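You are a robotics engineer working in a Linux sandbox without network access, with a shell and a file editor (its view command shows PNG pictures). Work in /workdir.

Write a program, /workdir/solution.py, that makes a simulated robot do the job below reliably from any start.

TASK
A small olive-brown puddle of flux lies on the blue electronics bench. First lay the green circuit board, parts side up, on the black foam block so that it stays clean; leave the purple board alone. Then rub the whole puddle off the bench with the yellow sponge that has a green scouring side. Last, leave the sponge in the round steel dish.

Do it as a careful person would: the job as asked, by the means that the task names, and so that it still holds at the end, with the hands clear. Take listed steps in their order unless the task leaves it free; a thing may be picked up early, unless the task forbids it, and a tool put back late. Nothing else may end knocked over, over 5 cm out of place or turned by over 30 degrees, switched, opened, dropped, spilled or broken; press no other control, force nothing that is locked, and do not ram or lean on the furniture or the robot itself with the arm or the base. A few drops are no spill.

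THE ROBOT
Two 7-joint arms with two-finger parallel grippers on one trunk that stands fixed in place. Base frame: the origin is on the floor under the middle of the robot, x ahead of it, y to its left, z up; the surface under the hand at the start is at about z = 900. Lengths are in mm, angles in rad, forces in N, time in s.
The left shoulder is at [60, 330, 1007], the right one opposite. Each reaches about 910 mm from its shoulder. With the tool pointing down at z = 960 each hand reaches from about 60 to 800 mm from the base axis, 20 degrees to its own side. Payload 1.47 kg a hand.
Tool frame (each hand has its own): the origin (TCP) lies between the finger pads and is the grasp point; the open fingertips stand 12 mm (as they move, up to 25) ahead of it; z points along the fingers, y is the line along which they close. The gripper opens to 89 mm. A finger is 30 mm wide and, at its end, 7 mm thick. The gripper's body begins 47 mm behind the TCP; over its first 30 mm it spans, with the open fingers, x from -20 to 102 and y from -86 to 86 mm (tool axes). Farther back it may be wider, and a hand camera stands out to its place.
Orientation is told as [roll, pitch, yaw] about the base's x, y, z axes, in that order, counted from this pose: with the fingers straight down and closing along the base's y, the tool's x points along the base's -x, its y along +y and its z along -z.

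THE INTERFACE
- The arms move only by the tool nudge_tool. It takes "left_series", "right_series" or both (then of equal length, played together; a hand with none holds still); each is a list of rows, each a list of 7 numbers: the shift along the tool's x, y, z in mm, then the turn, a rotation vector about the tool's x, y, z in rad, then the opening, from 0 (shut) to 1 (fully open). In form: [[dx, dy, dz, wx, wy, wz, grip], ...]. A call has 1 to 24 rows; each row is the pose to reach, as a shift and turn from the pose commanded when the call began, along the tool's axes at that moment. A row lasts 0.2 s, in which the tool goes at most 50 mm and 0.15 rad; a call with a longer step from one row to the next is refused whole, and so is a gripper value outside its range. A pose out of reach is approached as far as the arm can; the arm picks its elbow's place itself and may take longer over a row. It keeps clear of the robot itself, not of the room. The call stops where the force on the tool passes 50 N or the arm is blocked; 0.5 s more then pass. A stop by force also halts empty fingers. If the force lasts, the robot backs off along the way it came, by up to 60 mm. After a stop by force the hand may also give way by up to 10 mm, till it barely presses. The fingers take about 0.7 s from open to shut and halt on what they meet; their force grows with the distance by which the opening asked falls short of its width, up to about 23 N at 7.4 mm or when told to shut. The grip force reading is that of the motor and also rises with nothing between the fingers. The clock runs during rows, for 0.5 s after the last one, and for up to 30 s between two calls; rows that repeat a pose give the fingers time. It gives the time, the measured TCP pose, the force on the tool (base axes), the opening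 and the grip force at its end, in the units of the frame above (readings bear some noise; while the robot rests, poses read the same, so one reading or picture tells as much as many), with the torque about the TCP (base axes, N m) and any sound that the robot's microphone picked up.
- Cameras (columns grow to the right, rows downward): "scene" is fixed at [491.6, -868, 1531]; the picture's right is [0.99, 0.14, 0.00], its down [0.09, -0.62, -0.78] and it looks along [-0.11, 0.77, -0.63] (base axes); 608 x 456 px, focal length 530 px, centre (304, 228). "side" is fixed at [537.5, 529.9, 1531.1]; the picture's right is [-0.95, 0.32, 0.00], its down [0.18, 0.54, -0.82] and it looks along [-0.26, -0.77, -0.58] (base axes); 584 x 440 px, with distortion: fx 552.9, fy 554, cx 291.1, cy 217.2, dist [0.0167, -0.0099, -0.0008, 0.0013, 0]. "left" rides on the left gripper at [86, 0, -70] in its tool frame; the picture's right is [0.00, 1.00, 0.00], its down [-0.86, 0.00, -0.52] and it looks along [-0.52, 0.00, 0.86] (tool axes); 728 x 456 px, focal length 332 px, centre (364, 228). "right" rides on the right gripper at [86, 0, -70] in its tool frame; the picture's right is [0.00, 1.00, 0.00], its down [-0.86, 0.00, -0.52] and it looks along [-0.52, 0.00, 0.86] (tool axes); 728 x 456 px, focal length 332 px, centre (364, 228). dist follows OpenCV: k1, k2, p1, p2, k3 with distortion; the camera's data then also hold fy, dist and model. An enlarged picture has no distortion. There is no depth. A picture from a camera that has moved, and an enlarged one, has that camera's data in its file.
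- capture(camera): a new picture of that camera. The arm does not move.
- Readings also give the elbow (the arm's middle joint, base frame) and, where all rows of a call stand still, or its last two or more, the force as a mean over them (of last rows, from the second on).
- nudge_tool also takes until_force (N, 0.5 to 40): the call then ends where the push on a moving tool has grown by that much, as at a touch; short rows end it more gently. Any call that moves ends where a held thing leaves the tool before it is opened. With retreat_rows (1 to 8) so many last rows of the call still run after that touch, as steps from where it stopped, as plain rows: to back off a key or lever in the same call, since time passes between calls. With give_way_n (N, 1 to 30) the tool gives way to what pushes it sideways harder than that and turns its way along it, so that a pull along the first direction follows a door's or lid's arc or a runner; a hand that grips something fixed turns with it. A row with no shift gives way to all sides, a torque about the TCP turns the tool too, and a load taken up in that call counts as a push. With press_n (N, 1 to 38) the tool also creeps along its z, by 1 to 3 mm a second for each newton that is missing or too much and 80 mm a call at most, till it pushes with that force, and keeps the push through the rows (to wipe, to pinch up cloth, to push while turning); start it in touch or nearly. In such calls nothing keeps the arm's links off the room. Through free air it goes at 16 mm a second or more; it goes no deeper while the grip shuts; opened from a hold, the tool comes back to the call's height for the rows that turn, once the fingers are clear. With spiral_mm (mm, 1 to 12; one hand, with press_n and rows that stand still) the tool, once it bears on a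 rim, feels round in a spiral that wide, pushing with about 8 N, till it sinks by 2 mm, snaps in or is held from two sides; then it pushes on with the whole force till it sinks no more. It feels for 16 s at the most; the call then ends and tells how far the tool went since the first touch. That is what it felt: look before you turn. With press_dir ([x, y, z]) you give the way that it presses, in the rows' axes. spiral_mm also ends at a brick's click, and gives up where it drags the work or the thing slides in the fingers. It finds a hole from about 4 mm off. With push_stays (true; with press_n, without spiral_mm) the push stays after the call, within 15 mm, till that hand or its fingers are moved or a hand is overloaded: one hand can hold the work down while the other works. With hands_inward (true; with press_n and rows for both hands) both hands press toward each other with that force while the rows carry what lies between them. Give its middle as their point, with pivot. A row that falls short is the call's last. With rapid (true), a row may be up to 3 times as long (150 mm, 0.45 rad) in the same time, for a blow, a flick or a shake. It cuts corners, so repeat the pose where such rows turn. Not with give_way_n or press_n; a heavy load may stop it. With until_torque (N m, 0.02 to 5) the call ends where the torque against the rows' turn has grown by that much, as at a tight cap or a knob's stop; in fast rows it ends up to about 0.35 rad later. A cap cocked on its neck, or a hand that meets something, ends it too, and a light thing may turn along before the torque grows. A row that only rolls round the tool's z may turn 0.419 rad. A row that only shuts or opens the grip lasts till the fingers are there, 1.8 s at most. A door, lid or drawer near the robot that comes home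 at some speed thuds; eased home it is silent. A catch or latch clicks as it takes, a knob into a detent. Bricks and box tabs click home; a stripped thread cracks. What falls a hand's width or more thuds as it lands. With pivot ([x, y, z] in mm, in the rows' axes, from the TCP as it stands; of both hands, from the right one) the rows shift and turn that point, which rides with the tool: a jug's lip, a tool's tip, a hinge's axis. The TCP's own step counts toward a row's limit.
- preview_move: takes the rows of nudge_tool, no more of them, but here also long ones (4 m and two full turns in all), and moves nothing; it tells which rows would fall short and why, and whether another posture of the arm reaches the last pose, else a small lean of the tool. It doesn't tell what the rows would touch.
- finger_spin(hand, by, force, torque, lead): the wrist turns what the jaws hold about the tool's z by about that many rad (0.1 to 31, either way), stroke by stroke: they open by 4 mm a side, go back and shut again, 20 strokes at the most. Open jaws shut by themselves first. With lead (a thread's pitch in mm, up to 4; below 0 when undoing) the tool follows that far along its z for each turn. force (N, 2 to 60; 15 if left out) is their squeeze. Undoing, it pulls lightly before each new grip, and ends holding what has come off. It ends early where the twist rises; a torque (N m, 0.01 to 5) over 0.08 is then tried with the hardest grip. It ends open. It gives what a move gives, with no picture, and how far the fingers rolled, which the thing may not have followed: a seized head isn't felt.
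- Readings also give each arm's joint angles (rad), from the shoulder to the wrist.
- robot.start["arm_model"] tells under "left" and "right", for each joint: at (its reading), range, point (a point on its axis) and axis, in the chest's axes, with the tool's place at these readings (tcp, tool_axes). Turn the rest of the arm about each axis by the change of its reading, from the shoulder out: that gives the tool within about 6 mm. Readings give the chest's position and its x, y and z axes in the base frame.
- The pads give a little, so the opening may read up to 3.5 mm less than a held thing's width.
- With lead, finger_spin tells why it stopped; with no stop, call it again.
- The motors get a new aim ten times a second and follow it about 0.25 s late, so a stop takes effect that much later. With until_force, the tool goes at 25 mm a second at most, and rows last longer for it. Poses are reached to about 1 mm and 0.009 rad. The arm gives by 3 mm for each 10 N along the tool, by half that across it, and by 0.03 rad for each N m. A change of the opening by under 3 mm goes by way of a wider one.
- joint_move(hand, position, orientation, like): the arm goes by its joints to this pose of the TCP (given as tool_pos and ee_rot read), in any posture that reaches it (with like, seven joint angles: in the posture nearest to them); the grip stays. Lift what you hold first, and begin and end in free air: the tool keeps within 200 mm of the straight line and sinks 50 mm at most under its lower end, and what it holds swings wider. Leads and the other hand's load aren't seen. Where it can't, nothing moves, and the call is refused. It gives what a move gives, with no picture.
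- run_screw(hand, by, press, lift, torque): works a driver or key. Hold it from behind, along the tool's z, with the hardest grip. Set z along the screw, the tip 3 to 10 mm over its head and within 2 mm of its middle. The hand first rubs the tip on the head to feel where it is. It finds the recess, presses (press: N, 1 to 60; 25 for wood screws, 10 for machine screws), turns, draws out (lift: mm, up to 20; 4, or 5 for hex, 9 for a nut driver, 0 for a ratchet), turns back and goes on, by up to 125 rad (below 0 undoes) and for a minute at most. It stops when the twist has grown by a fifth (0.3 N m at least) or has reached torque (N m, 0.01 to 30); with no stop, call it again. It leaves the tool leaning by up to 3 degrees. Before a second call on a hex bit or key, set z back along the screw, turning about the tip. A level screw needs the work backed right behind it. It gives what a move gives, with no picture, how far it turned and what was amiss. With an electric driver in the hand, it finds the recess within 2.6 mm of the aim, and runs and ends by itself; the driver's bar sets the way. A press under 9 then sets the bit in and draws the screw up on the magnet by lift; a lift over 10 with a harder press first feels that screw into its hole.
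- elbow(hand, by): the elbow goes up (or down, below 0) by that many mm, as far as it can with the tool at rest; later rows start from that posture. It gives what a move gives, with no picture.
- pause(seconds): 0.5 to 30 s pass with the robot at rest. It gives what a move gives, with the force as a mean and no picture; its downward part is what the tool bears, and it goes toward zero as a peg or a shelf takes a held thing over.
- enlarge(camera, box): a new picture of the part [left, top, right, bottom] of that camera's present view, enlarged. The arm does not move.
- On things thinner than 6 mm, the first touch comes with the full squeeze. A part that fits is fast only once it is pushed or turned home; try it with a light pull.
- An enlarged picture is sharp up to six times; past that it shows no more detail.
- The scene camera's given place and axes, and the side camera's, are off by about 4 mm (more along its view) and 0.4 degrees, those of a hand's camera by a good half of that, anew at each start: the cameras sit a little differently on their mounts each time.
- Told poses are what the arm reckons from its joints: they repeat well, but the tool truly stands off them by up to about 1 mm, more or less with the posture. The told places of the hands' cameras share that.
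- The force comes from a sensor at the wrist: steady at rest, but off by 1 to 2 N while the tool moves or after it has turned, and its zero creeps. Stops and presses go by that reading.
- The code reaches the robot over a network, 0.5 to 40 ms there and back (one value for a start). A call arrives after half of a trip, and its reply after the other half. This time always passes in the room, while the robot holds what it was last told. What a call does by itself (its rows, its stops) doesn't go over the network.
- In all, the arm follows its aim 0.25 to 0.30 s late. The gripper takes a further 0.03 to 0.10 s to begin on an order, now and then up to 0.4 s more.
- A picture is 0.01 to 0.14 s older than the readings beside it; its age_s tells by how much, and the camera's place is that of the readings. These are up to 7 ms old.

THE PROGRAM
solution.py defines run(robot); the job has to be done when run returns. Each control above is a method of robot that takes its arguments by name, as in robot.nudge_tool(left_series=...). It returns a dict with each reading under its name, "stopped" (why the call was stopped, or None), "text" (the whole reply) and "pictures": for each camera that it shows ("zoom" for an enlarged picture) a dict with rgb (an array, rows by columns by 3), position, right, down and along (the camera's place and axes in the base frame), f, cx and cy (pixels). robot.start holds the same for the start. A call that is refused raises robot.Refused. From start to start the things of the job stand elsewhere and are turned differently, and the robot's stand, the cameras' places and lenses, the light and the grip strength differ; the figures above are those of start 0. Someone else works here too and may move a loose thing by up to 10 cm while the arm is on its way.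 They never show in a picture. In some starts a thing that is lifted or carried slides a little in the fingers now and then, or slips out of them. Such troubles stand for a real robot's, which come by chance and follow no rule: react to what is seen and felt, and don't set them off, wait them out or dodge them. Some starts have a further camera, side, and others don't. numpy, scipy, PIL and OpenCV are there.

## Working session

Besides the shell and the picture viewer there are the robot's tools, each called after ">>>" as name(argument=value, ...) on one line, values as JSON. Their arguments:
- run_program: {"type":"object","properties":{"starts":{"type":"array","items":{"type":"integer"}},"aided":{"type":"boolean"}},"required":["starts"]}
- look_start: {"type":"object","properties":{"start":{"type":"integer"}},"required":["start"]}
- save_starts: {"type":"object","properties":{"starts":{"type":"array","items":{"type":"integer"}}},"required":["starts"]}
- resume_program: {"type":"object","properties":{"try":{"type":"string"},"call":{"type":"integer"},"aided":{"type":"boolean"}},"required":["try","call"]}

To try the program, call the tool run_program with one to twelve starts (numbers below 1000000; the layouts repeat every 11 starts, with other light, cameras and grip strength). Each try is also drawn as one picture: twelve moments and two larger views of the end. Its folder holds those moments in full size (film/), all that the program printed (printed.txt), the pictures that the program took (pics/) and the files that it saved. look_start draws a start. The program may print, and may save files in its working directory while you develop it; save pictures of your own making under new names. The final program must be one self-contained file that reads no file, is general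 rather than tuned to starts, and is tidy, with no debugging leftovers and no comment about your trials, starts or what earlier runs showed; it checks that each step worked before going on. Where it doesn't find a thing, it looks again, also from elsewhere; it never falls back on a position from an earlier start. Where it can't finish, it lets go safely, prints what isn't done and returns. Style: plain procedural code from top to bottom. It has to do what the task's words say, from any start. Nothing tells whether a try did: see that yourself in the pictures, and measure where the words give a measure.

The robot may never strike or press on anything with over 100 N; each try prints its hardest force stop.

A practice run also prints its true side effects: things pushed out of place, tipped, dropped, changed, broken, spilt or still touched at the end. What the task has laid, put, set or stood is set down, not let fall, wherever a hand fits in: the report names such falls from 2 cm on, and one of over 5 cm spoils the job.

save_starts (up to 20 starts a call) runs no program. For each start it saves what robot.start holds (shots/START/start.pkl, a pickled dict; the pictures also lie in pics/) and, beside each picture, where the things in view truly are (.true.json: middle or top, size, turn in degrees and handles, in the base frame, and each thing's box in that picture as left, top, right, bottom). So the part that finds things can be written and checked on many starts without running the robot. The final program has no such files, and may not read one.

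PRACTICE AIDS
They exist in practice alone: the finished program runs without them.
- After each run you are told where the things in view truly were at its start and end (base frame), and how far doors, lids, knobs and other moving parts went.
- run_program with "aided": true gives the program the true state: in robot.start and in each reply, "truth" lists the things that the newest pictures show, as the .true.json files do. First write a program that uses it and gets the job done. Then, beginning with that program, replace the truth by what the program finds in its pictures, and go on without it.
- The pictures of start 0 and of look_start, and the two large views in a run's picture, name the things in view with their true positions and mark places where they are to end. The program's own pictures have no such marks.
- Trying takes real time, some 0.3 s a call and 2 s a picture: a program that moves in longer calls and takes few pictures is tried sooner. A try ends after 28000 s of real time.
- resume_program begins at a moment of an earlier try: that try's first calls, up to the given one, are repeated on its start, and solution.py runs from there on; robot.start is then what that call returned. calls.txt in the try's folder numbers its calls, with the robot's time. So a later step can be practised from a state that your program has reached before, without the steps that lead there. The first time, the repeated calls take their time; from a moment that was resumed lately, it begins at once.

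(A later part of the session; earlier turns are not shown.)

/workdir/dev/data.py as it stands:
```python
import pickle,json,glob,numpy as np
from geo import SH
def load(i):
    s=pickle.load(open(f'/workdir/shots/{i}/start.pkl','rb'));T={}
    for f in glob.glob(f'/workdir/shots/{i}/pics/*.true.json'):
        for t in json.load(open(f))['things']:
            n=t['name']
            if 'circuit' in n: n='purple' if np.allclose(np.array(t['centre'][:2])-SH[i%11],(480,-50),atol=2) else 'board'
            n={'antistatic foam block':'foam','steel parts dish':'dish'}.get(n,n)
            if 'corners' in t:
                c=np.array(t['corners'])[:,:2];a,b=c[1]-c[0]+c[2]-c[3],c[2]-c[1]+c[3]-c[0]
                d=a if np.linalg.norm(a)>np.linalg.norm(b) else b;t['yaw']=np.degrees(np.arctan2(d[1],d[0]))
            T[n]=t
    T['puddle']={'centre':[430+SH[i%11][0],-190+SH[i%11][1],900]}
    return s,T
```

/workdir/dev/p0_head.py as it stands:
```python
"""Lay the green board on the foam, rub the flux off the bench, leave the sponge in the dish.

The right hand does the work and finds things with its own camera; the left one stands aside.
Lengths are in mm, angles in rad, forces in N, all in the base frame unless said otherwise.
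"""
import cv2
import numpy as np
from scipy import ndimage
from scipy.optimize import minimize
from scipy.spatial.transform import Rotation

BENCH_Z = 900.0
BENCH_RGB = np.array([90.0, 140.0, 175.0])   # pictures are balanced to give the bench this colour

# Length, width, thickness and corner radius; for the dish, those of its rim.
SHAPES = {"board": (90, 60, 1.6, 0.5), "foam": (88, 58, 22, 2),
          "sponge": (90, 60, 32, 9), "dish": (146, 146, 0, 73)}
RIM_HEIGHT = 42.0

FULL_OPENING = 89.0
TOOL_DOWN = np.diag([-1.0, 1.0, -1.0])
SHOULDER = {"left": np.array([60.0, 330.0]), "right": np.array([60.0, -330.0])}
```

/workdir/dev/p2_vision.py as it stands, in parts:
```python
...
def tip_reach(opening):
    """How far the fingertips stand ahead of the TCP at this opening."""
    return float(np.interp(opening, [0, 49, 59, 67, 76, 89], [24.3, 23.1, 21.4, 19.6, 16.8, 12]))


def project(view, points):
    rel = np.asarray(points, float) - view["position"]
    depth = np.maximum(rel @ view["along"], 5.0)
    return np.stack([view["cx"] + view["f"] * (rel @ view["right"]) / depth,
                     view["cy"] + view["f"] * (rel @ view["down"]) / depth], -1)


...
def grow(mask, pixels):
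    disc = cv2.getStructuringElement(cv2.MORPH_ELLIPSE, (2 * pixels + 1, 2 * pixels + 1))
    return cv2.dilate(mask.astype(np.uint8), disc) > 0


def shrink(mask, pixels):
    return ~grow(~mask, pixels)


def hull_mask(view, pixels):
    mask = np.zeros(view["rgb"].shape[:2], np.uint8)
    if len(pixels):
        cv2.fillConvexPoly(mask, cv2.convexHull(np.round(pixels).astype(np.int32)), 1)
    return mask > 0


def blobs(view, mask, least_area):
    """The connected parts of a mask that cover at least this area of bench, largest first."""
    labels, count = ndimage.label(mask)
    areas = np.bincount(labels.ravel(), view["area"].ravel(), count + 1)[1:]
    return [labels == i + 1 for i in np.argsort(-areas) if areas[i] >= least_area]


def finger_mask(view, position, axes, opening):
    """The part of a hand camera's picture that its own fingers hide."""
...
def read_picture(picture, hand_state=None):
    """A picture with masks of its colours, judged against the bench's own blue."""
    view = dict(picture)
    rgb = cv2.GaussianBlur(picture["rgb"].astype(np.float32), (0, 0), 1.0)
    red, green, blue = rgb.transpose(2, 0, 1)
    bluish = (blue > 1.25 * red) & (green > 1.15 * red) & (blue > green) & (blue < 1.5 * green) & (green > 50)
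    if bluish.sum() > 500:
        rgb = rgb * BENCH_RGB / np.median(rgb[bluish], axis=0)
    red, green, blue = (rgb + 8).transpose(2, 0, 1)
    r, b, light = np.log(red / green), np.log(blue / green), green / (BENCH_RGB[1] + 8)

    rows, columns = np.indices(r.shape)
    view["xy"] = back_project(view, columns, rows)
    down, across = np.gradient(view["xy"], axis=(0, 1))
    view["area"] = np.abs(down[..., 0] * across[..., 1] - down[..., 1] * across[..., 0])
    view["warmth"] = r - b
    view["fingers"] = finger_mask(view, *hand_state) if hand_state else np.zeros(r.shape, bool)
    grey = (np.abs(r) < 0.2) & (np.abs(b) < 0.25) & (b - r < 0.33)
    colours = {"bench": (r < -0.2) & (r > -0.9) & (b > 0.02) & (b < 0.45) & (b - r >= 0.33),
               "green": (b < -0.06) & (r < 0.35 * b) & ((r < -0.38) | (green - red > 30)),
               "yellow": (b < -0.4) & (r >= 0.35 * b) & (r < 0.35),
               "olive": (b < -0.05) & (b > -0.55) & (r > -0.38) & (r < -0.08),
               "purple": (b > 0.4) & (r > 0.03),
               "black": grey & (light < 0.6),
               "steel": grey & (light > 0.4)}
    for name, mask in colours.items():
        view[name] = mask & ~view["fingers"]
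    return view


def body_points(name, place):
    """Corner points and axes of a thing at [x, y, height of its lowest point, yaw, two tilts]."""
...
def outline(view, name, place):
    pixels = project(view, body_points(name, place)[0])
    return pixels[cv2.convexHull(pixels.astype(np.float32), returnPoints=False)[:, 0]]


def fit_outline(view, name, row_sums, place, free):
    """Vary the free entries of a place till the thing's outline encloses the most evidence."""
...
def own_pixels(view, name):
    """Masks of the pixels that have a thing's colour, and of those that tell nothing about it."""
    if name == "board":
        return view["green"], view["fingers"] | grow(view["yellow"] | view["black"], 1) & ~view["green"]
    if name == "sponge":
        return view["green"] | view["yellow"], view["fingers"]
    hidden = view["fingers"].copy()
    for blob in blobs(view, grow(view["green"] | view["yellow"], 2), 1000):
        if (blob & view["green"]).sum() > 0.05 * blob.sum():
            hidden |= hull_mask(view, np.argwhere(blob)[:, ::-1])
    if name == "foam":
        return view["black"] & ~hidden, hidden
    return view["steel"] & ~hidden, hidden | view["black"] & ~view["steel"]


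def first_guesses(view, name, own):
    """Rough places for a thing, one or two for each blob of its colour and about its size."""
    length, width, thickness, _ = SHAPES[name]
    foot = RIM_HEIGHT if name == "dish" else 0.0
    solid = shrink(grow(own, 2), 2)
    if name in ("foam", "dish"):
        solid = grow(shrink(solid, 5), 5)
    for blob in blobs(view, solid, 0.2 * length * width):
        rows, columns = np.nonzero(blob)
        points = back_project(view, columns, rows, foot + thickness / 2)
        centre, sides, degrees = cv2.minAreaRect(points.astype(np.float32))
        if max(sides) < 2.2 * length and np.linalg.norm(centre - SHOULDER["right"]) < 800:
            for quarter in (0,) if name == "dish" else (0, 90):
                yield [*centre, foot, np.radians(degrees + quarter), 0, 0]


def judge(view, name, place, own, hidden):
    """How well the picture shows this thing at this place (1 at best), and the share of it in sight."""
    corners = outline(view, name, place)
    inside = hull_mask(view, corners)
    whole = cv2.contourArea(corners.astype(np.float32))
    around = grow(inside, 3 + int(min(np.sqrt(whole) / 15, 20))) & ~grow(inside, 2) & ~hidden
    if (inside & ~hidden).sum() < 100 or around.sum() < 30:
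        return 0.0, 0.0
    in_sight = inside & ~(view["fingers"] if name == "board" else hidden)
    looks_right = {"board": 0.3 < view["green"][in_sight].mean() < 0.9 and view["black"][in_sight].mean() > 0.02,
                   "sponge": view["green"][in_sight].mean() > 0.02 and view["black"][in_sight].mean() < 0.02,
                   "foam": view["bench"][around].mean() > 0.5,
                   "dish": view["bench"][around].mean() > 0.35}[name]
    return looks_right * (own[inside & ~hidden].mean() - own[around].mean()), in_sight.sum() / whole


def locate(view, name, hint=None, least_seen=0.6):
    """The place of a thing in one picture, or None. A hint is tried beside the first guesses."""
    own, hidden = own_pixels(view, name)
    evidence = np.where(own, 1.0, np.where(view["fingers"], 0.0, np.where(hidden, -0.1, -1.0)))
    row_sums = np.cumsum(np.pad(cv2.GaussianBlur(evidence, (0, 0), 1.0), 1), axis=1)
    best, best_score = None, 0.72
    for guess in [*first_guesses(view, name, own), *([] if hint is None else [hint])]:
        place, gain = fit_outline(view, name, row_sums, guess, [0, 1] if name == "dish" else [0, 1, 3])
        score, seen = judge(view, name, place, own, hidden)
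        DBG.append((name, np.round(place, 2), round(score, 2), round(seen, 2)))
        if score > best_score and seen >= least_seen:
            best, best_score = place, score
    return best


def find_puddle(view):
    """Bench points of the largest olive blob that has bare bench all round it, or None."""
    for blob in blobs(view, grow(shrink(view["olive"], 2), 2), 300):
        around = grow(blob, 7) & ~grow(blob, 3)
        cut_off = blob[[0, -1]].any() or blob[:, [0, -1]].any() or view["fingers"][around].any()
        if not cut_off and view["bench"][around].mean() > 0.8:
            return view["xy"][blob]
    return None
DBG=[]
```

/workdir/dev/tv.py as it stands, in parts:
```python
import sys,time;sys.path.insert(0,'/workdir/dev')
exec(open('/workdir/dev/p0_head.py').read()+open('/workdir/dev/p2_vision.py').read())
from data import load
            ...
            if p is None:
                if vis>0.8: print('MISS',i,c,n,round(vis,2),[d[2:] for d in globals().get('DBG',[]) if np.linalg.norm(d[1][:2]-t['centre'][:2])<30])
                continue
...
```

View /workdir/dev/m.png

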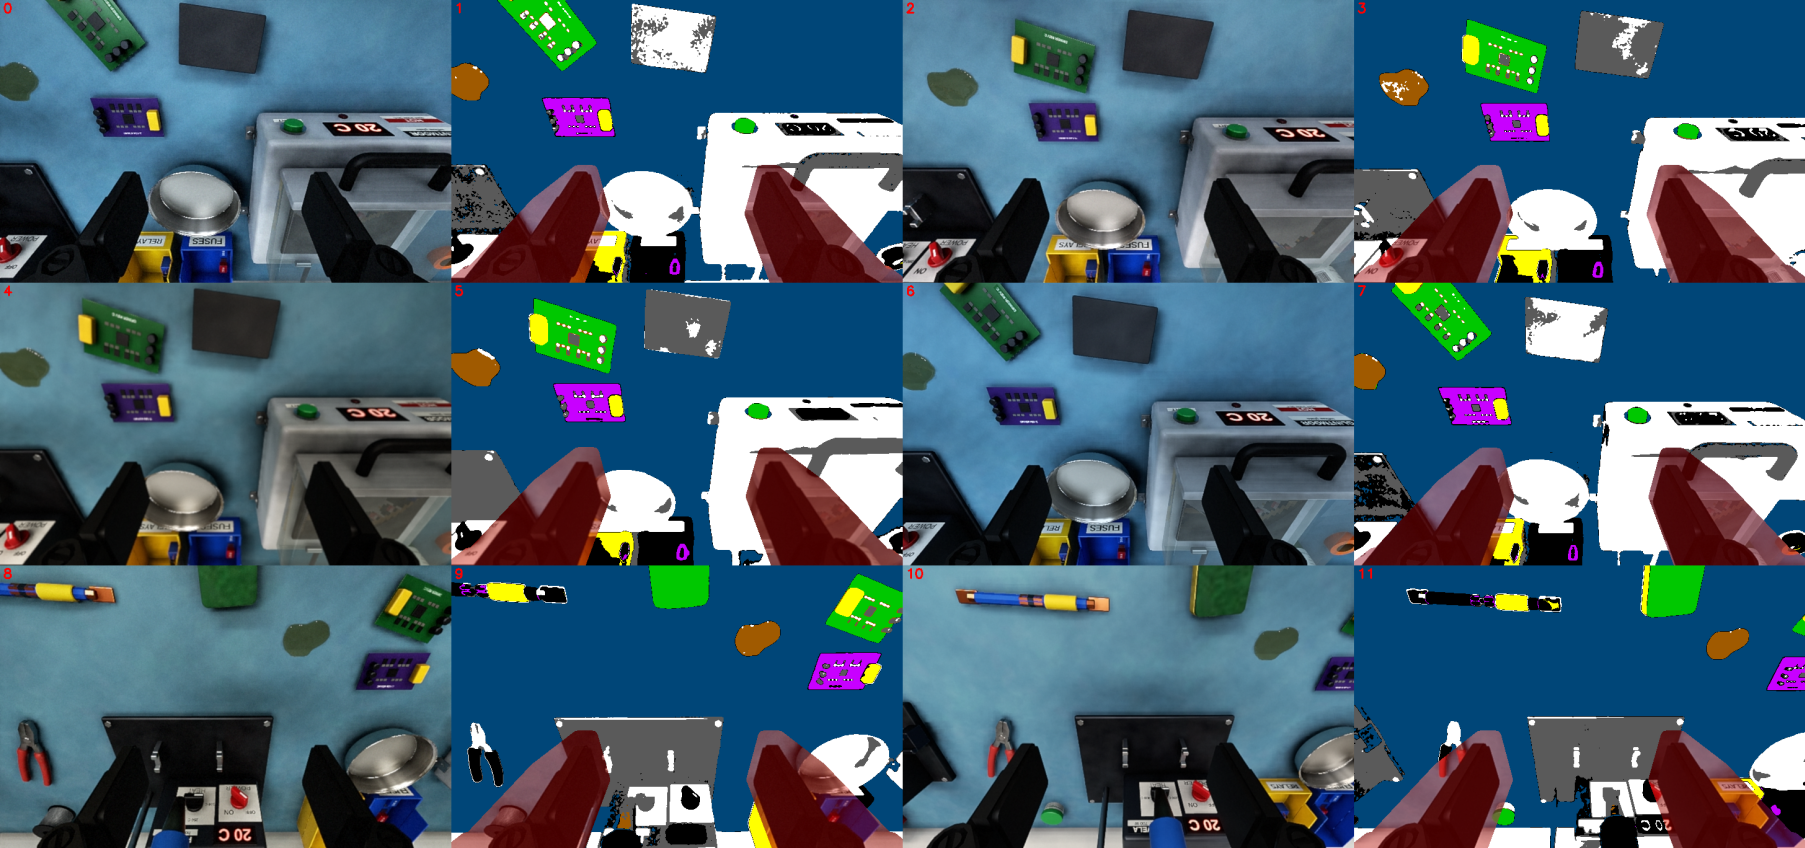

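```bash
cd /workdir; python3 - <<'E'
s=open('dev/p2_vision.py').read()
s=s.replace('''    view["fingers"] = finger_mask(view, *hand_state) if hand_state else np.zeros(r.shape, bool)
''','''    view["fingers"] = np.zeros(r.shape, bool)
    if hand_state:
        dark = (light < 0.45) & (np.abs(r) < 0.25) & (np.abs(b) < 0.25)
        view["fingers"] = finger_mask(view, *hand_state) & shrink(grow(dark, 5), 3)
''')
s=s.replace('''    length, width, thickness, _ = SHAPES[name]
    foot = RIM_HEIGHT if name == "dish" else 0.0
    solid = shrink(grow(own, 2), 2)
    if name in ("foam", "dish"):
''','''    length, width, thickness, _ = SHAPES[name]
    solid = shrink(grow(own, 2), 2)
    if name == "foam":
''')
s=s.replace('''def first_guesses(view, name, own):
    """Rough places for a thing, one or two for each blob of its colour and about its size."""''','''def ring_guesses(view, evidence):
    """Rough places for the dish: where a circle like its rim has steel inside and none outside."""
    x, y = np.meshgrid(np.arange(150, 900, 4.0), np.arange(-900, 500, 4.0), indexing="ij")
    pixels = project(view, np.stack([x, y, np.full(x.shape, BENCH_Z + RIM_HEIGHT)], -1))
    plan = ndimage.map_coordinates(evidence, [pixels[..., 1], pixels[..., 0]], order=1)
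    beyond = np.hypot(*np.mgrid[-24:25, -24:25]) * 4 - SHAPES["dish"][3]
    inner, outer = beyond < 0, (beyond > 0) & (beyond < 16)
    match = cv2.filter2D(plan, -1, inner / inner.sum() - outer / outer.sum(), borderType=cv2.BORDER_CONSTANT)
    peaks = np.argwhere((match == ndimage.maximum_filter(match, 21)) & (match > 0.3))
    for i, j in sorted(peaks, key=lambda peak: -match[tuple(peak)])[:4]:
        yield [x[i, j], y[i, j], RIM_HEIGHT, 0, 0, 0]


def blob_guesses(view, name, own, foot):
    """Rough places for a thing, two for each blob of its colour and about its size."""''')
s=s.replace('''(0,) if name == "dish" else (0, 90)''','(0, 90)')
a=s.index('def locate(');b=s.index('def find_puddle')
s=s[:a]+'''def locate(view, name, hint=None, least_seen=0.6):
    """The place of a thing in one picture, or None. A hint is tried beside the picture's own guesses."""
    own, hidden = own_pixels(view, name)
    evidence = np.where(own, 1.0, np.where(view["fingers"], 0.0, np.where(hidden, -0.05, -1.0)))
    row_sums = np.cumsum(np.pad(cv2.GaussianBlur(evidence, (0, 0), 1.0), 1), axis=1)
    guesses = list(ring_guesses(view, evidence) if name == "dish" else blob_guesses(view, name, own, 0.0))
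    best, best_score = None, 0.55 if name == "dish" else 0.72
    for guess in guesses + ([] if hint is None else [hint]):
        place, gain = fit_outline(view, name, row_sums, guess, [0, 1] if name == "dish" else [0, 1, 3])
        if name in ("board", "sponge") and gain > 0:
            for free in ([0, 1, 2, 3], [0, 1, 2, 3, 4, 5]):
                other, other_gain = fit_outline(view, name, row_sums, place, free)
                differs = abs(other[2] - place[2]) > 12 or np.linalg.norm(other[4:] - place[4:]) > 0.15
                if differs and other_gain > 1.03 * gain and other[2] > -15:
                    place, gain = other, other_gain
        score, seen = judge(view, name, place, own, hidden)
        DBG.append((name, np.round(place, 2).tolist(), round(float(score), 2), round(float(seen), 2)))  #DEV
        if score > best_score and seen >= least_seen:
            best, best_score = place, score
    return best


'''+s[b:]
s=s.replace('DBG=[]\n','''

def grid_points(points):
    """Bench points thinned out to one for each 10 mm square."""
    return np.unique(np.round(np.reshape(points, (-1, 2)) / 10), axis=0) * 10


def find_equipment(view, dish):
    """Bench points under or behind the large things that stand on the bench."""
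    on_bench = hull_mask(view, np.argwhere(blobs(view, view["bench"], 0)[0])[:, ::-1])
    covered = on_bench & ~view["bench"] & ~view["fingers"]
    if dish is not None:
        covered &= ~grow(hull_mask(view, outline(view, "dish", dish)), 5)
    large = blobs(view, grow(shrink(covered, 4), 4), 25000)
    return grid_points(view["xy"][np.any(large, axis=0)] if large else [])
DBG=[]  #DEV
''')
open('dev/p2_vision.py','w').write(s)
s=open('dev/p0_head.py').read()
s=s.replace('(146, 146, 0, 73)','(149, 149, 0, 74.5)')
s+='''LOOK_HEIGHT = 140.0                          # of the TCP over the bench, to look and to travel empty
SURVEY_HEIGHT = 280.0
SURVEY_SPOTS = [(290, -120), (290, -430), (290, 100), (270, -650), (380, -250)]

SPONGE_SQUEEZE = 40.0                        # opening asked for while holding the sponge
RUB_FORCE = 6.0

now = {}      # the robot's latest readings, and the opening last asked of each hand
known = {}    # where things were last seen
'''
open('dev/p0_head.py','w').write(s)
E
cat > dev/p1_motion.py <<'E'


# ---------------------------------------------------------------- moving

def wrap(angle, period=2 * np.pi):
    return (angle + period / 2) % period - period / 2


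def turned(yaw):
    """The matrix whose columns are the level directions along and across this yaw."""
    return np.array([[np.cos(yaw), -np.sin(yaw)], [np.sin(yaw), np.cos(yaw)]])


def tool_pose(hand="right"):
    axes = Rotation.from_euler("xyz", now[hand + "_ee_rot"]).as_matrix() @ TOOL_DOWN
    return np.array(now[hand + "_tool_pos"]), axes


def wrist_angle(xy, yaw, hand="right"):
    """The last joint's angle that this yaw takes at this spot, with the elbow up."""
    ahead, leftward = np.asarray(xy[:2]) - SHOULDER[hand]
    return (1 if hand == "left" else -1) * (yaw - np.arctan2(leftward, ahead)) - np.pi


def tool_yaw(hand="right"):
    """The hand's yaw, counting the whole turn that the wrist has wound up."""
    position, axes = tool_pose(hand)
    yaw = np.arctan2(-axes[1, 0] - axes[0, 1], axes[1, 1] - axes[0, 0])
    turns = np.round((now[hand + "_joint angles"][6] - wrist_angle(position, yaw, hand)) / (2 * np.pi))
    return yaw + (1 if hand == "left" else -1) * 2 * np.pi * turns


def choose_yaw(xy, wishes, turn_cost):
    """The best of the wished (yaw, cost) and their half turns: in the wrist's range, clear of equipment."""
    options = []
    for wish, cost in wishes:
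        for yaw in wrap(wish) + np.pi * np.arange(-4, 3):
            wrist = abs(wrist_angle(xy, yaw))
            if wrist < 3.3:
                along, across = ((known["equipment"] - xy[:2]) @ turned(yaw)).T
                under_camera = (along > -125) & (along < 0) & (np.abs(across) < 40)
                under_fingers = (np.abs(along) < 30) & (np.abs(across) < 90)
                crowding = 0.5 * (under_camera | under_fingers).sum()
                strain = 2 * max(wrist - 2.7, 0) + max(abs(wrap(yaw)) - 1.7, 0)
                options.append((cost + crowding + strain + turn_cost * abs(yaw - tool_yaw()) ** 2, yaw))
    return min(options)[1]


def nudge(robot, steps, hand="right", **options):
    """Play rows of shifts and turns with the opening last asked. Returns why it stopped, or None."""
    rows = [[*map(float, step), now[hand + "_opening"] / FULL_OPENING] for step in steps]
    now.update(robot.nudge_tool(**{hand + "_series": rows}, **options))
    dev_show(hand, options)  #DEV
    return now["stopped"]


def set_opening(robot, opening):
    now["right_opening"] = float(opening)
    nudge(robot, [np.zeros(6)] * 3)


def move(robot, target, yaw=None, tilt=(0, 0), step=45.0, hand="right", **options):
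    """Go straight to a pose, easing in and out unless feeling for a touch. Returns why it stopped, or None."""
    start, axes = tool_pose(hand)
    start_tilt = np.array([axes[1, 2], -axes[0, 2]])
    start_tilt /= np.sinc(np.arcsin(np.linalg.norm(start_tilt)) / np.pi)
    first = np.array([*start, tool_yaw(hand), *start_tilt])
    way = np.array([*target, first[3] if yaw is None else yaw, *tilt]) - first
    count = max(np.linalg.norm(way[:3]) / step, np.linalg.norm(way[3:]) / 0.13, 1)
    if "until_force" in options:
        shares = np.linspace(0, 1, int(np.ceil(count)) + 1)[1:]
    else:
        speeds = [0.3, 0.7, *np.ones(max(int(np.ceil(count)) - 2, 0)), 0.7, 0.3]
        shares = np.cumsum(speeds) / np.sum(speeds)
    for part in np.array_split(shares, (len(shares) + 21) // 22):
        position, axes = tool_pose(hand)
        steps = []
        for pose in first + part[:, None] * way:
            turn = Rotation.from_rotvec([*pose[4:], 0]) * Rotation.from_rotvec([0, 0, pose[3]])
            turn = Rotation.from_matrix(axes.T @ turn.as_matrix() @ TOOL_DOWN)
            steps.append([*(axes.T @ (pose[:3] - position)), *turn.as_rotvec()])
        if nudge(robot, steps, hand, **options):
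            return now["stopped"]
        if np.linalg.norm(tool_pose(hand)[0] - pose[:3]) > 5 or abs(tool_yaw(hand) - pose[3]) > 0.02:
            if "until_force" not in options:
                nudge(robot, [np.zeros(6)] * 2, hand)
            if np.linalg.norm(tool_pose(hand)[0] - pose[:3]) > 5 or abs(tool_yaw(hand) - pose[3]) > 0.02:
                print("DEV fell short", pose)  #DEV
                return "fell short"
    return None


def go_to_height(robot, height, step=45.0):
    return move(robot, [*tool_pose()[0][:2], BENCH_Z + height], step=step)


def travel(robot, target, yaw, tilt=(0, 0)):
    """Take the empty hand to a pose, passing over the loose things. Wide turns are made near the robot."""
    position = tool_pose()[0]
    turn = yaw - tool_yaw()
    if np.linalg.norm(position[:2] - target[:2]) > 25 or abs(turn) > 0.3:
        level = max(target[2], BENCH_Z + LOOK_HEIGHT)
        if position[2] < BENCH_Z + LOOK_HEIGHT - 10:
            go_to_height(robot, LOOK_HEIGHT)
        if abs(turn) > 2.4:
            move(robot, [min(position[0], 330), position[1], max(level, position[2])])
            rolls = np.linspace(0, -turn / 3, int(abs(turn) / 3 / 0.35) + 2)[1:]
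            for _ in range(3):
                nudge(robot, [[0, 0, 0, 0, 0, roll] for roll in rolls])
        stop = move(robot, [*target[:2], level], yaw)
        if stop or (level == target[2] and not np.any(tilt)):
            return stop
    return move(robot, target, yaw, tilt, step=30)
E
cat > dev/p3_job.py <<'E'


# ---------------------------------------------------------------- looking for things

def look(robot, camera="right"):
    picture = robot.capture(camera=camera)["pictures"][camera]
    hand_state = (*tool_pose(camera), now[camera + "_grip_width"]) if camera in SHOULDER else None
    dev_save(picture, hand_state)  #DEV
    return read_picture(picture, hand_state)


def relaxed_yaw(xy):
    """A yaw that looks about straight ahead."""
    return choose_yaw(xy, [(yaw, 2 * abs(yaw)) for yaw in np.arange(-1.2, 1.3, 0.2)], 0.02)


def survey(robot, spot):
    """Look over the bench from high above a spot and note what wasn't known yet."""
    now["right_opening"] = FULL_OPENING
    travel(robot, np.array([*spot, BENCH_Z + SURVEY_HEIGHT]), relaxed_yaw(spot))
    view = look(robot)
    for name in SHAPES:
        if known.get(name) is None:
            known[name] = locate(view, name, least_seen=0.75)
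    puddle = find_puddle(view)
    if puddle is not None and len(grid_points(puddle)) > len(known["puddle"]):
        known["puddle"] = grid_points(puddle)
    purple = blobs(view, shrink(grow(view["purple"], 4), 4), 1500)
    if purple:
        known["purple"] = grid_points(view["xy"][purple[0]])
    known["equipment"] = grid_points(np.vstack([known["equipment"], find_equipment(view, known["dish"])]))
    return view


def find(robot, name):
    """Look for a thing with the empty hand: where it was last seen, then all over the bench."""
    last = known.get(name)
    place = None
    if last is not None:
        travel(robot, np.array([*last[:2], BENCH_Z + LOOK_HEIGHT + 30]), choose_yaw(last, [(tool_yaw(), 0)], 0.1))
        place = locate(look(robot), name, last, 0.35)
    spots = sorted(SURVEY_SPOTS, key=lambda spot: np.linalg.norm(spot - tool_pose()[0][:2]))
    while place is None and spots:
        place = locate(survey(robot, spots.pop(0)), name)
    if place is None:
        raise RuntimeError(f"the {name} is nowhere to be seen")
    known[name] = place
    return place


# ---------------------------------------------------------------- picking up and carrying

def hover_over(robot, name):
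    """Bring the open hand close over a thing until a picture shows it lying right below."""
    place = known[name] if known.get(name) is not None else find(robot, name)
    for _ in range(8):
        now["right_opening"] = FULL_OPENING
        top = body_points(name, place)[0][:, 2].max()
        yaw = choose_yaw(place, [(place[3], 0)], 0.03)
        travel(robot, np.array([*place[:2], max(top + 55, BENCH_Z + 75)]), yaw)
        view = look(robot)
        place = locate(view, name, place, 0.3)
        if place is None:
            place = find(robot, name)
            continue
        known[name] = place
        if np.linalg.norm(place[:2] - tool_pose()[0][:2]) < 15 and abs(wrap(place[3] - tool_yaw(), np.pi)) < 0.15:
            return place, view
    raise RuntimeError(f"the hand can't get over the {name}")


def finger_room(view, name, place, yaw, opening):
    """The spot along a thing where the fingers land on barest bench, and the area in their way there."""
    on_bench = hull_mask(view, np.argwhere(shrink(view["bench"], 3))[:, ::-1])
    itself = grow(hull_mask(view, outline(view, name, place)), 6)
    in_way = shrink(on_bench & ~view["bench"] & ~view["fingers"] & ~itself, 2)
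    along, across = ((view["xy"][in_way] - place[:2]) @ turned(yaw)).T
    options = []
    for slide in (0, -8, 8, -16, 16):
        under = (np.abs(along - slide) < 17) & (np.abs(across) > 30) & (np.abs(across) < opening / 2 + 12)
        area = view["area"][in_way][under].sum()
        options.append((area + 3 * abs(slide), area, slide))
    _, area, slide = min(options)
    print("DEV room", np.round(options).tolist())  #DEV
    return place[:2] + turned(yaw) @ [slide, 0], area


def pinch_board(robot, place, view):
    """Pinch the board's long edges with the fingertips resting on the bench."""
    yaw = tool_yaw() + wrap(place[3] - tool_yaw(), np.pi)
    spot, _ = finger_room(view, "board", place, yaw, 73)
    now["right_opening"] = 73.0
    move(robot, [*spot, BENCH_Z + 55], yaw)
    touch = BENCH_Z + tip_reach(73)
    if move(robot, [*spot, touch + 7], yaw, step=4, until_force=4) and tool_pose()[0][2] > touch + 18:
        return False
    move(robot, [*spot, touch - 8], yaw, step=1.2, until_force=3)
    if tool_pose()[0][2] > touch + 2.5:
        set_opening(robot, 66)
        move(robot, [*spot, touch - 6], yaw, step=1.2, until_force=4)
    else:
        nudge(robot, [[0, 0, -1.5, 0, 0, 0]])   # the fingertips advance as they close
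    set_opening(robot, 50)
    known["grasp_z"] = tool_pose()[0][2]
    return 55 < now["right_grip_width"] < 64


def grip_sponge(robot, place, view):
    """Squeeze the sponge across its width, the fingertips well above its underside."""
    yaw = tool_yaw() + wrap(place[3] - tool_yaw(), np.pi)
    spot, _ = finger_room(view, "sponge", place, yaw, 78)
    now["right_opening"] = 78.0
    move(robot, [*spot, BENCH_Z + place[2] + 62], yaw)
    move(robot, [*spot, BENCH_Z + place[2] + 31], yaw, step=4, until_force=4)
    if tool_pose()[0][2] > BENCH_Z + place[2] + 37:
        return False
    set_opening(robot, SPONGE_SQUEEZE)
    known["grasp_z"] = tool_pose()[0][2] - place[2] + 3
    return holding()


def holding():
    """Whether something keeps the fingers from closing as far as they were told."""
    return now["right_grip_width"] > now["right_opening"] + 1.2


def held_place(view, name):
    """Where the held thing is, or None if the picture doesn't show it between the fingers."""
    position = tool_pose()[0]
    expected = np.array([*position[:2], position[2] - known["grasp_z"], tool_yaw(), 0, 0])
    place = locate(view, name, expected, 0.4)
    if place is None or not holding() or np.linalg.norm(place[:2] - position[:2]) > 50:
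        return None
    return place


def let_go(robot, opening=74):
    set_opening(robot, opening)
    go_to_height(robot, LOOK_HEIGHT, step=20)


def pick_up(robot, name, clearance):
    """Grasp a thing and lift its underside this far off the bench. Returns whether it came along."""
    place, view = hover_over(robot, name)
    if (pinch_board if name == "board" else grip_sponge)(robot, place, view):
        if not go_to_height(robot, known["grasp_z"] - BENCH_Z + clearance, step=12) and holding():
            return True
    print(f"The {name} didn't come along; trying again.")
    return False


def carry(robot, goal, yaw, keep_off):
    """Carry the held thing level to a spot, round the given bench points. Returns whether it is still held."""
    start, height = tool_pose()[0][:2], tool_pose()[0][2]
    options = []
    for share in np.mgrid[0:1:5j, 0:1:5j].reshape(2, -1).T:
        via = start + (goal - start) * share
        route = np.vstack([np.linspace(start, via, 12), np.linspace(via, goal, 12)])
        lengths = np.linalg.norm(np.diff(route, axis=0), axis=1)
        gaps = np.linalg.norm(route[1:, None] - keep_off, axis=2).min(axis=1, initial=60)
        options.append((lengths @ (1 + (60 - gaps) / 20), lengths[:11].sum() / max(lengths.sum(), 1), *via))
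    cost, progress, *via = min(options)
    if cost < options[0][0] - 10:
        if move(robot, [*via, height], tool_yaw() + progress * (yaw - tool_yaw()), step=25) or not holding():
            return False
    return not move(robot, [*goal, height], yaw, step=25) and holding()


def lower_until_touch(robot, lowest):
    """Lower the held thing till it bears on something. Returns its underside's height over the bench."""
    spot = tool_pose()[0][:2]
    if not move(robot, [*spot, min(known["grasp_z"] + lowest + 12, tool_pose()[0][2])], step=4, until_force=3):
        move(robot, [*spot, known["grasp_z"] + lowest], step=1.5, until_force=3)
    return tool_pose()[0][2] - known["grasp_z"]


def empty_hand(robot, name):
    """Set down whatever is still held, open and rise; the thing is then to be looked for under the hand."""
    if holding():
        lower_until_touch(robot, -8)
    known[name] = np.array([*tool_pose()[0][:2], 0, tool_yaw(), 0, 0])
    let_go(robot)


# ---------------------------------------------------------------- the board

def set_board_on_foam(robot):
    """Carry the held board over the foam, line the two up by sight and set it down."""
    foam = known["foam"]
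    offset, twist = np.zeros(2), 0.0
    for _ in range(5):
        yaw = choose_yaw(foam, [(foam[3] - twist, 0), (foam[3] - twist + np.pi / 2, 3)], 0.1)
        if not carry(robot, foam[:2] - turned(yaw) @ offset, yaw, np.vstack([known["puddle"], known["purple"]])):
            return False
        view = look(robot)
        board = held_place(view, "board")
        foam = locate(view, "foam", foam, 0.05)
        if board is None or foam is None:
            return False
        known["foam"] = foam
        if np.linalg.norm(board[:2] - foam[:2]) < 4 and abs(wrap(board[3] - foam[3], np.pi / 2)) < 0.1:
            height = lower_until_touch(robot, SHAPES["foam"][2] - 9)
            return holding() and abs(height - SHAPES["foam"][2]) < 7
        offset = (board[:2] - tool_pose()[0][:2]) @ turned(tool_yaw())
        twist = wrap(board[3] - tool_yaw(), np.pi)
    return False


def board_lies_on_foam(robot):
    foam = known["foam"]
    board = locate(look(robot), "board", foam + [0, 0, SHAPES["foam"][2], 0, 0, 0])
    return (board is not None and np.linalg.norm(board[:2] - foam[:2]) < 12
            and abs(board[2] - SHAPES["foam"][2]) < 10 and np.linalg.norm(board[4:]) < 0.15)


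def lay_board_on_foam(robot):
    for _ in range(8):
        if known.get("foam") is None:
            find(robot, "foam")
        if pick_up(robot, "board", 40) and set_board_on_foam(robot):
            let_go(robot)
            if board_lies_on_foam(robot):
                return
        empty_hand(robot, "board")
        find(robot, "board")
    raise RuntimeError("the board wouldn't stay in the hand or on the foam")


# ---------------------------------------------------------------- the puddle and the sponge

def rub_path(centre, yaw):
    """Spots for the sponge's middle, a row apart: lanes along, lanes across, then a spiral inward."""
    corners = [(0, 0)]
    corners += [(end, lane) for lane in (0, -16, 16) for end in (-30, 30, -30)]
    corners += [(lane, end) for lane in (-20, 0, 20) for end in (28, -28, 28)]
    angles = np.arange(0, 6 * np.pi, 0.45)
    radii = np.interp(angles, [0, 2.5 * np.pi, 6 * np.pi], [36, 36, 0])
    corners += list(zip(radii * np.sin(angles), radii * np.cos(angles)))
    corners += [(0, 0)]
    path = []
    for a, b in zip(np.array(corners[:-1]), np.array(corners[1:])):
        path.extend(np.linspace(a, b, int(np.linalg.norm(b - a) / 17) + 2)[1:])
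    return centre + np.array(path) @ turned(yaw).T


def rub(robot, centre):
    """Press the held sponge on the bench and rub round a spot. Returns whether the grip stayed good."""
    if abs(lower_until_touch(robot, -8)) > 7.5 or not holding():
        return False
    nudge(robot, [np.zeros(6)] * 5, press_n=RUB_FORCE)
    path = rub_path(centre, tool_yaw())
    for part in np.array_split(path, (len(path) + 23) // 24):
        position, axes = tool_pose()
        steps = [[*(axes.T @ [*(spot - position[:2]), 0]), 0, 0, 0] for spot in part]
        stop = nudge(robot, steps, press_n=RUB_FORCE)
        fingertips = tool_pose()[0][2] - tip_reach(now["right_grip_width"])
        if stop or not holding() or fingertips < BENCH_Z + 2:
            return False
    return True


def flux_left(robot, centre):
    """Bench points round a spot that still aren't the bench's blue, or None if the sponge was lost."""
    left = []
    go_to_height(robot, known["grasp_z"] - BENCH_Z + RIM_HEIGHT + 15, step=12)
    for ahead in (40, 90):
        if not carry(robot, centre + turned(tool_yaw()) @ [ahead, 0], tool_yaw(), known["purple"]):
            return None
        view = look(robot)
        things = grow(shrink(view["green"] | view["yellow"] | view["purple"] | view["fingers"], 2), 16)
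        patch = (np.linalg.norm(view["xy"] - centre, axis=2) < 65) & ~things
        if patch.any():
            warmth = cv2.GaussianBlur(view["warmth"], (0, 0), 2.0)
            print("DEV warmth", np.round(np.percentile(warmth[patch] - np.median(warmth[patch]), [90, 99, 99.9, 100]), 3))  #DEV
            for blob in blobs(view, patch & (warmth > np.median(warmth[patch]) + 0.12), 8):
                left.extend(view["xy"][blob])
    return grid_points(left)


def carrying_yaw(goal):
    return choose_yaw(goal, [(yaw, abs(yaw)) for yaw in np.arange(-1.4, 1.5, 0.2)], 0.1)


def wipe_puddle(robot):
    """Rub until no flux is to be seen. Ends holding the sponge."""
    for _ in range(8):
        centre = (known["puddle"].min(axis=0) + known["puddle"].max(axis=0)) / 2
        left = None
        if holding() or pick_up(robot, "sponge", 28):
            if carry(robot, centre, carrying_yaw(centre), known["purple"]):
                held_place(look(robot), "sponge")
                if rub(robot, centre):
                    left = flux_left(robot, centre)
        if left is None:
            empty_hand(robot, "sponge")
            find(robot, "sponge")
        elif len(left):
            known["puddle"] = left
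        else:
            return
    raise RuntimeError("flux is still on the bench")


def set_sponge_in_dish(robot):
    dish = known["dish"]
    for _ in range(5):
        if not carry(robot, dish[:2], carrying_yaw(dish), known["purple"]):
            return False
        view = look(robot)
        held_place(view, "sponge")
        dish = locate(view, "dish", dish, 0.15)
        if dish is None:
            return False
        known["dish"] = dish
        if np.linalg.norm(tool_pose()[0][:2] - dish[:2]) < 5:
            return lower_until_touch(robot, -6) < 18
    return False


def leave_sponge_in_dish(robot):
    for _ in range(8):
        if (holding() or pick_up(robot, "sponge", RIM_HEIGHT + 15)) and set_sponge_in_dish(robot):
            known["sponge"] = np.array([*tool_pose()[0][:2], 0, tool_yaw(), 0, 0])
            let_go(robot)
        else:
            empty_hand(robot, "sponge")
        sponge = find(robot, "sponge")
        if np.linalg.norm(sponge[:2] - known["dish"][:2]) < 25:
            return
    raise RuntimeError("the sponge isn't in the dish")


def run(robot):
    now.update(robot.start, left_opening=FULL_OPENING, right_opening=FULL_OPENING)
    known.clear()
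    known.update(equipment=grid_points([]), puddle=grid_points([]), purple=grid_points([]))
    aside = [260, 420, BENCH_Z + 300]
    move(robot, [300, tool_pose("left")[0][1] + 60, aside[2]], hand="left")
    move(robot, aside, 0.9, hand="left")
    for spot in SURVEY_SPOTS:
        survey(robot, spot)
        if len(known["puddle"]) and all(known[name] is not None for name in ("board", "foam", "dish")):
            break
    lay_board_on_foam(robot)
    survey(robot, SURVEY_SPOTS[1])
    wipe_puddle(robot)
    leave_sponge_in_dish(robot)
    view = survey(robot, SURVEY_SPOTS[-1])
E
cat > dev/p9_dev.py <<'E'


import pickle
_n = [0]
def dev_show(h, o):
    r = now
    print('DEV', h[0], r['time'], r[h+'_tool_pos'], round(tool_yaw(h), 2), 'F', r[h+'_wrist_force'], 'w', r[h+'_grip_width'], r[h+'_grip_force'], 'q7', r[h+'_joint angles'][6], *o.values(), (r['stopped'] or '')[:75], *[l for l in r['text'].split('\n') if 'sound' in l or 'heard' in l])
def dev_save(p, hs):
    _n[0] += 1
    print('DEV picture', _n[0])
    pickle.dump((p, hs), open('v%02d.pkl' % _n[0], 'wb'))
_locate = locate
def locate(view, name, *a, **k):
    DBG.clear(); p = _locate(view, name, *a, **k)
    print('DEV locate', name, None if p is None else np.round(p, 2).tolist(), sorted({d[2:] for d in DBG})[::-1][:3])
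    return p
E
cat > dev/build.sh <<'E'
cd /workdir
if [ "$1" = final ]; then cat dev/p0_head.py dev/p1_motion.py dev/p2_vision.py dev/p3_job.py | grep -v '#DEV' > solution.py
else cat dev/p0_head.py dev/p1_motion.py dev/p2_vision.py dev/p3_job.py dev/p9_dev.py $1 > solution.py; fi
python3 -m py_compile solution.py
E
bash dev/build.sh; sed -i 's/d\[1\]\[:2\]-t/np.array(d[1][:2])-t/' dev/tv.py; export OMP_NUM_THREADS=1; python3 dev/tv.py left,right 0 20 > /tmp/a & python3 dev/tv.py left,right 20 40 >/tmp/b; wait; cat /tmp/a /tmp/b
```

```text
BAD 1 right sponge [-6.4  1.   0.5] 1.03 [ 438.56 -484.99   13.33    1.89    0.      0.  ]
BAD 2 right sponge [-1.6  0.4 -0.7] 1.02 [ 403.39 -412.64   12.13    3.38    0.      0.  ]
BAD 3 right board [ -7.  -44.6 -68.1] 0.87 [ 327.96 -163.59   -4.91    3.3     0.64    0.93]
BAD 8 right sponge [-6.9  2.7 -0.5] 1.02 [ 408.07 -560.33   16.15    2.54    0.      0.  ]
BAD 8 right dish [321.8 -27.4   0. ] 0.31 [ 897.75 -275.45   42.      0.      0.      0.  ]
BAD 9 right dish [ 287.2 -566.9    0. ] 0.51 [ 884.19 -674.9    42.      0.      0.      0.  ]
BAD 10 right sponge [-9.4  3.4  0. ] 1.03 [ 4.3457e+02 -5.2064e+02  1.1920e+01  9.7000e-01  1.0000e-01  1.2000e-01]
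BAD 11 right board [-18.4 -24.8 -78.4] 1.04 [ 3.2364e+02 -1.3883e+02  3.9650e+01  3.2400e+00  2.6000e-01  7.9000e-01]
MISS 12 right dish 0.9 []
BAD 17 left dish [-137.3  609.     0. ] 0.27 [486.67 391.96  42.     0.     0.     0.  ]
BAD 19 right sponge [-7.3  2.4 -0.2] 1.03 [ 407.69 -560.62   13.74    2.54    0.      0.  ]
BAD 19 right dish [306.5 366.4   0. ] 0.53 [882.52 118.36  42.     0.     0.     0.  ]
board 30 [ 0.3 -0.7  0.1] [1.6 2.8 0.5] [4.7 6.9 1.7]
foam 24 [ 0.1 -0.6 -0.7] [1.8 1.7 0.7] [4.4 4.6 3. ]
dish 20 [-1.4 -0.7  0. ] [2.8 1.6 0. ] [6.6 3.4 0. ]
puddle 38 [ 1.3 -0.6  0. ] [2.1 2.3 0. ] [6.5 6.2 0. ]
sponge 13 [-0.7  0.1 -0.1] [2.2 2.2 0.5] [4.  4.9 1.2]
40.967801570892334
BAD 20 right sponge [ 2.  -4.  15.6] 0.57 [ 2.9099e+02 -4.0598e+02  0.0000e+00  3.4000e-01  0.0000e+00  0.0000e+00]
BAD 23 right sponge [-4.1  4.  -0.2] 1.03 [ 440.88 -482.04   13.88    1.88    0.      0.  ]
BAD 23 right dish [270.5 349.3   0. ] 0.27 [841.48 335.28  42.     0.     0.     0.  ]
BAD 25 left sponge [-8.2  7.6 -1.1] 1.03 [ 4.5377e+02 -3.8445e+02  1.3680e+01  1.6700e+00  2.0000e-02  3.0000e-02]
BAD 25 right sponge [-7.  -1.   0.2] 1.02 [ 455.03 -392.97   14.48    1.69    0.      0.  ]
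BAD 27 right sponge [4.2 1.1 1.7] 0.57 [ 2.8520e+02 -4.2092e+02 -2.4900e+00  1.5500e+00  4.8000e-01 -4.0000e-02]
BAD 29 right board [ 128.5 -291.5   -6.7] 1.03 [ 4.7849e+02 -4.0352e+02  5.8260e+01  3.7000e-01  0.0000e+00  0.0000e+00]
MISS 31 left puddle 1.0 []
BAD 33 right board [ 3.2  2.4 -0.8] 1.03 [ 3.4516e+02 -1.1159e+02 -1.2980e+01  1.4500e+00 -4.0000e-02 -0.0000e+00]
BAD 36 right sponge [-6.4  0.5  0.3] 1.04 [ 455.58 -391.49   12.89    1.69    0.      0.  ]
board 31 [ 0.8 -0.8  0.2] [2.1 2.6 0.6] [4.4 5.6 2.2]
foam 25 [ 0.8 -0.5 -0.7] [2.1 1.5 1.1] [4.1 4.2 3.5]
dish 26 [-1.4 -0.8  0. ] [2.7 1.5 0. ] [5.8 6.2 0. ]
puddle 36 [ 1.1 -0.3  0. ] [2.2 2.  0. ] [6.3 6.  0. ]
sponge 15 [-0.6 -0.  -0.3] [2.3 2.2 0.6] [6.6 4.8 1.5]
44.35742712020874
```

```bash
cd /workdir; python3 - <<'E'
s=open('dev/p2_vision.py').read()
s=s.replace('''        return view["green"], view["fingers"] | grow(view["yellow"] | view["black"], 1) & ~view["green"]
''','''        own = np.zeros_like(view["green"])
        for blob in blobs(view, shrink(grow(view["green"], 3), 3), 500):
            own |= hull_mask(view, np.argwhere(blob & ~grow(view["yellow"], 4))[:, ::-1])
        own &= ~view["bench"] & ~view["fingers"]
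        return own, view["fingers"] | view["yellow"] & ~own
''')
s=s.replace('''        if max(sides) < 2.2 * length and np.linalg.norm(centre - SHOULDER["right"]) < 800:''','''        if max(sides) < 2.2 * length:''')
s=s.replace('''    for guess in guesses + ([] if hint is None else [hint]):
''','''    guesses = [guess for guess in guesses if np.linalg.norm(guess[:2] - SHOULDER["right"]) < REACH]
    for guess in guesses + ([] if hint is None else [hint]):
''')
s=s.replace('''        if name in ("board", "sponge") and gain > 0:''','''        close = np.linalg.norm([*place[:2], BENCH_Z] - view["position"]) < 300
        if name in ("board", "sponge") and close and gain > 0:''')
s=s.replace('''view["black"][in_sight].mean() > 0.02,''','''parts > 0.04,''').replace('''view["black"][in_sight].mean() < 0.02,''','''parts < 0.04,''')
s=s.replace('''    in_sight = inside & ~(view["fingers"] if name == "board" else hidden)
''','''    in_sight = inside & ~hidden
    parts = ((view["black"] | view["steel"]) & shrink(inside, 3))[in_sight].mean()
''')
open('dev/p2_vision.py','w').write(s)
s=open('dev/p0_head.py').read()
s=s.replace('LOOK_HEIGHT =','REACH = 760.0                                # level distance from the shoulder within which things are sought\nLOOK_HEIGHT =')
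open('dev/p0_head.py','w').write(s)
E
bash dev/build.sh; export OMP_NUM_THREADS=1; python3 dev/tv.py left,right 0 20 > /tmp/a & python3 dev/tv.py left,right 20 40 >/tmp/b; wait; cat /tmp/a /tmp/b
```

```text
MISS 0 right board 1.02 [(0.0, 1.03), (0.0, 1.03)]
MISS 6 right board 1.03 [(0.0, 1.04), (0.0, 1.04)]
MISS 7 right board 1.03 [(0.0, 1.04), (0.0, 1.04)]
MISS 12 right dish 0.9 []
MISS 13 right board 1.02 [(0.0, 1.04), (0.0, 1.04)]
BAD 15 left board [-1.3 -2.9 -5.8] 0.95 [320.72 -85.91   0.     0.89   0.     0.  ]
board 28 [ 0.3 -0.6  0.1] [1.8 3.  0.5] [4.6 7.3 1.3]
foam 24 [ 0.1 -0.6 -0.7] [1.8 1.7 0.7] [4.4 4.6 3. ]
dish 20 [-1.4 -0.7  0. ] [2.8 1.6 0. ] [6.6 3.4 0. ]
puddle 38 [ 1.3 -0.6  0. ] [2.1 2.3 0. ] [6.5 6.2 0. ]
sponge 18 [-0.4 -0.5 -0.1] [2.1 2.3 0.5] [4.  4.9 1.2]
19.08920168876648
BAD 20 right sponge [ 2.  -4.  15.6] 0.57 [ 2.9099e+02 -4.0598e+02  0.0000e+00  3.4000e-01  0.0000e+00  0.0000e+00]
MISS 24 left board 1.04 [(0.0, 1.03), (0.0, 1.02)]
MISS 24 right board 1.03 [(0.0, 1.03), (0.0, 1.04)]
BAD 25 left sponge [ 2.  -9.2 -3.5] 1.03 [ 463.98 -401.21    0.      1.63    0.      0.  ]
MISS 28 right board 1.03 [(0.0, 1.03), (0.0, 1.03)]
MISS 31 left puddle 1.0 []
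MISS 33 right board 1.03 [(0.0, 1.05), (0.0, 1.05)]
MISS 35 right board 1.03 [(0.0, 1.04), (0.0, 1.04)]
board 28 [ 0.8 -0.9 -0.2] [2.3 2.6 0.7] [5.2 6.2 2.9]
foam 25 [ 0.8 -0.5 -0.7] [2.1 1.5 1.1] [4.1 4.2 3.5]
dish 26 [-1.4 -0.8  0. ] [2.7 1.5 0. ] [5.8 6.2 0. ]
puddle 36 [ 1.1 -0.3  0. ] [2.2 2.  0. ] [6.3 6.  0. ]
sponge 19 [-0.1 -0.1 -0.2] [2.7 2.4 0.8] [6.6 5.6 1.9]
20.955952882766724
```

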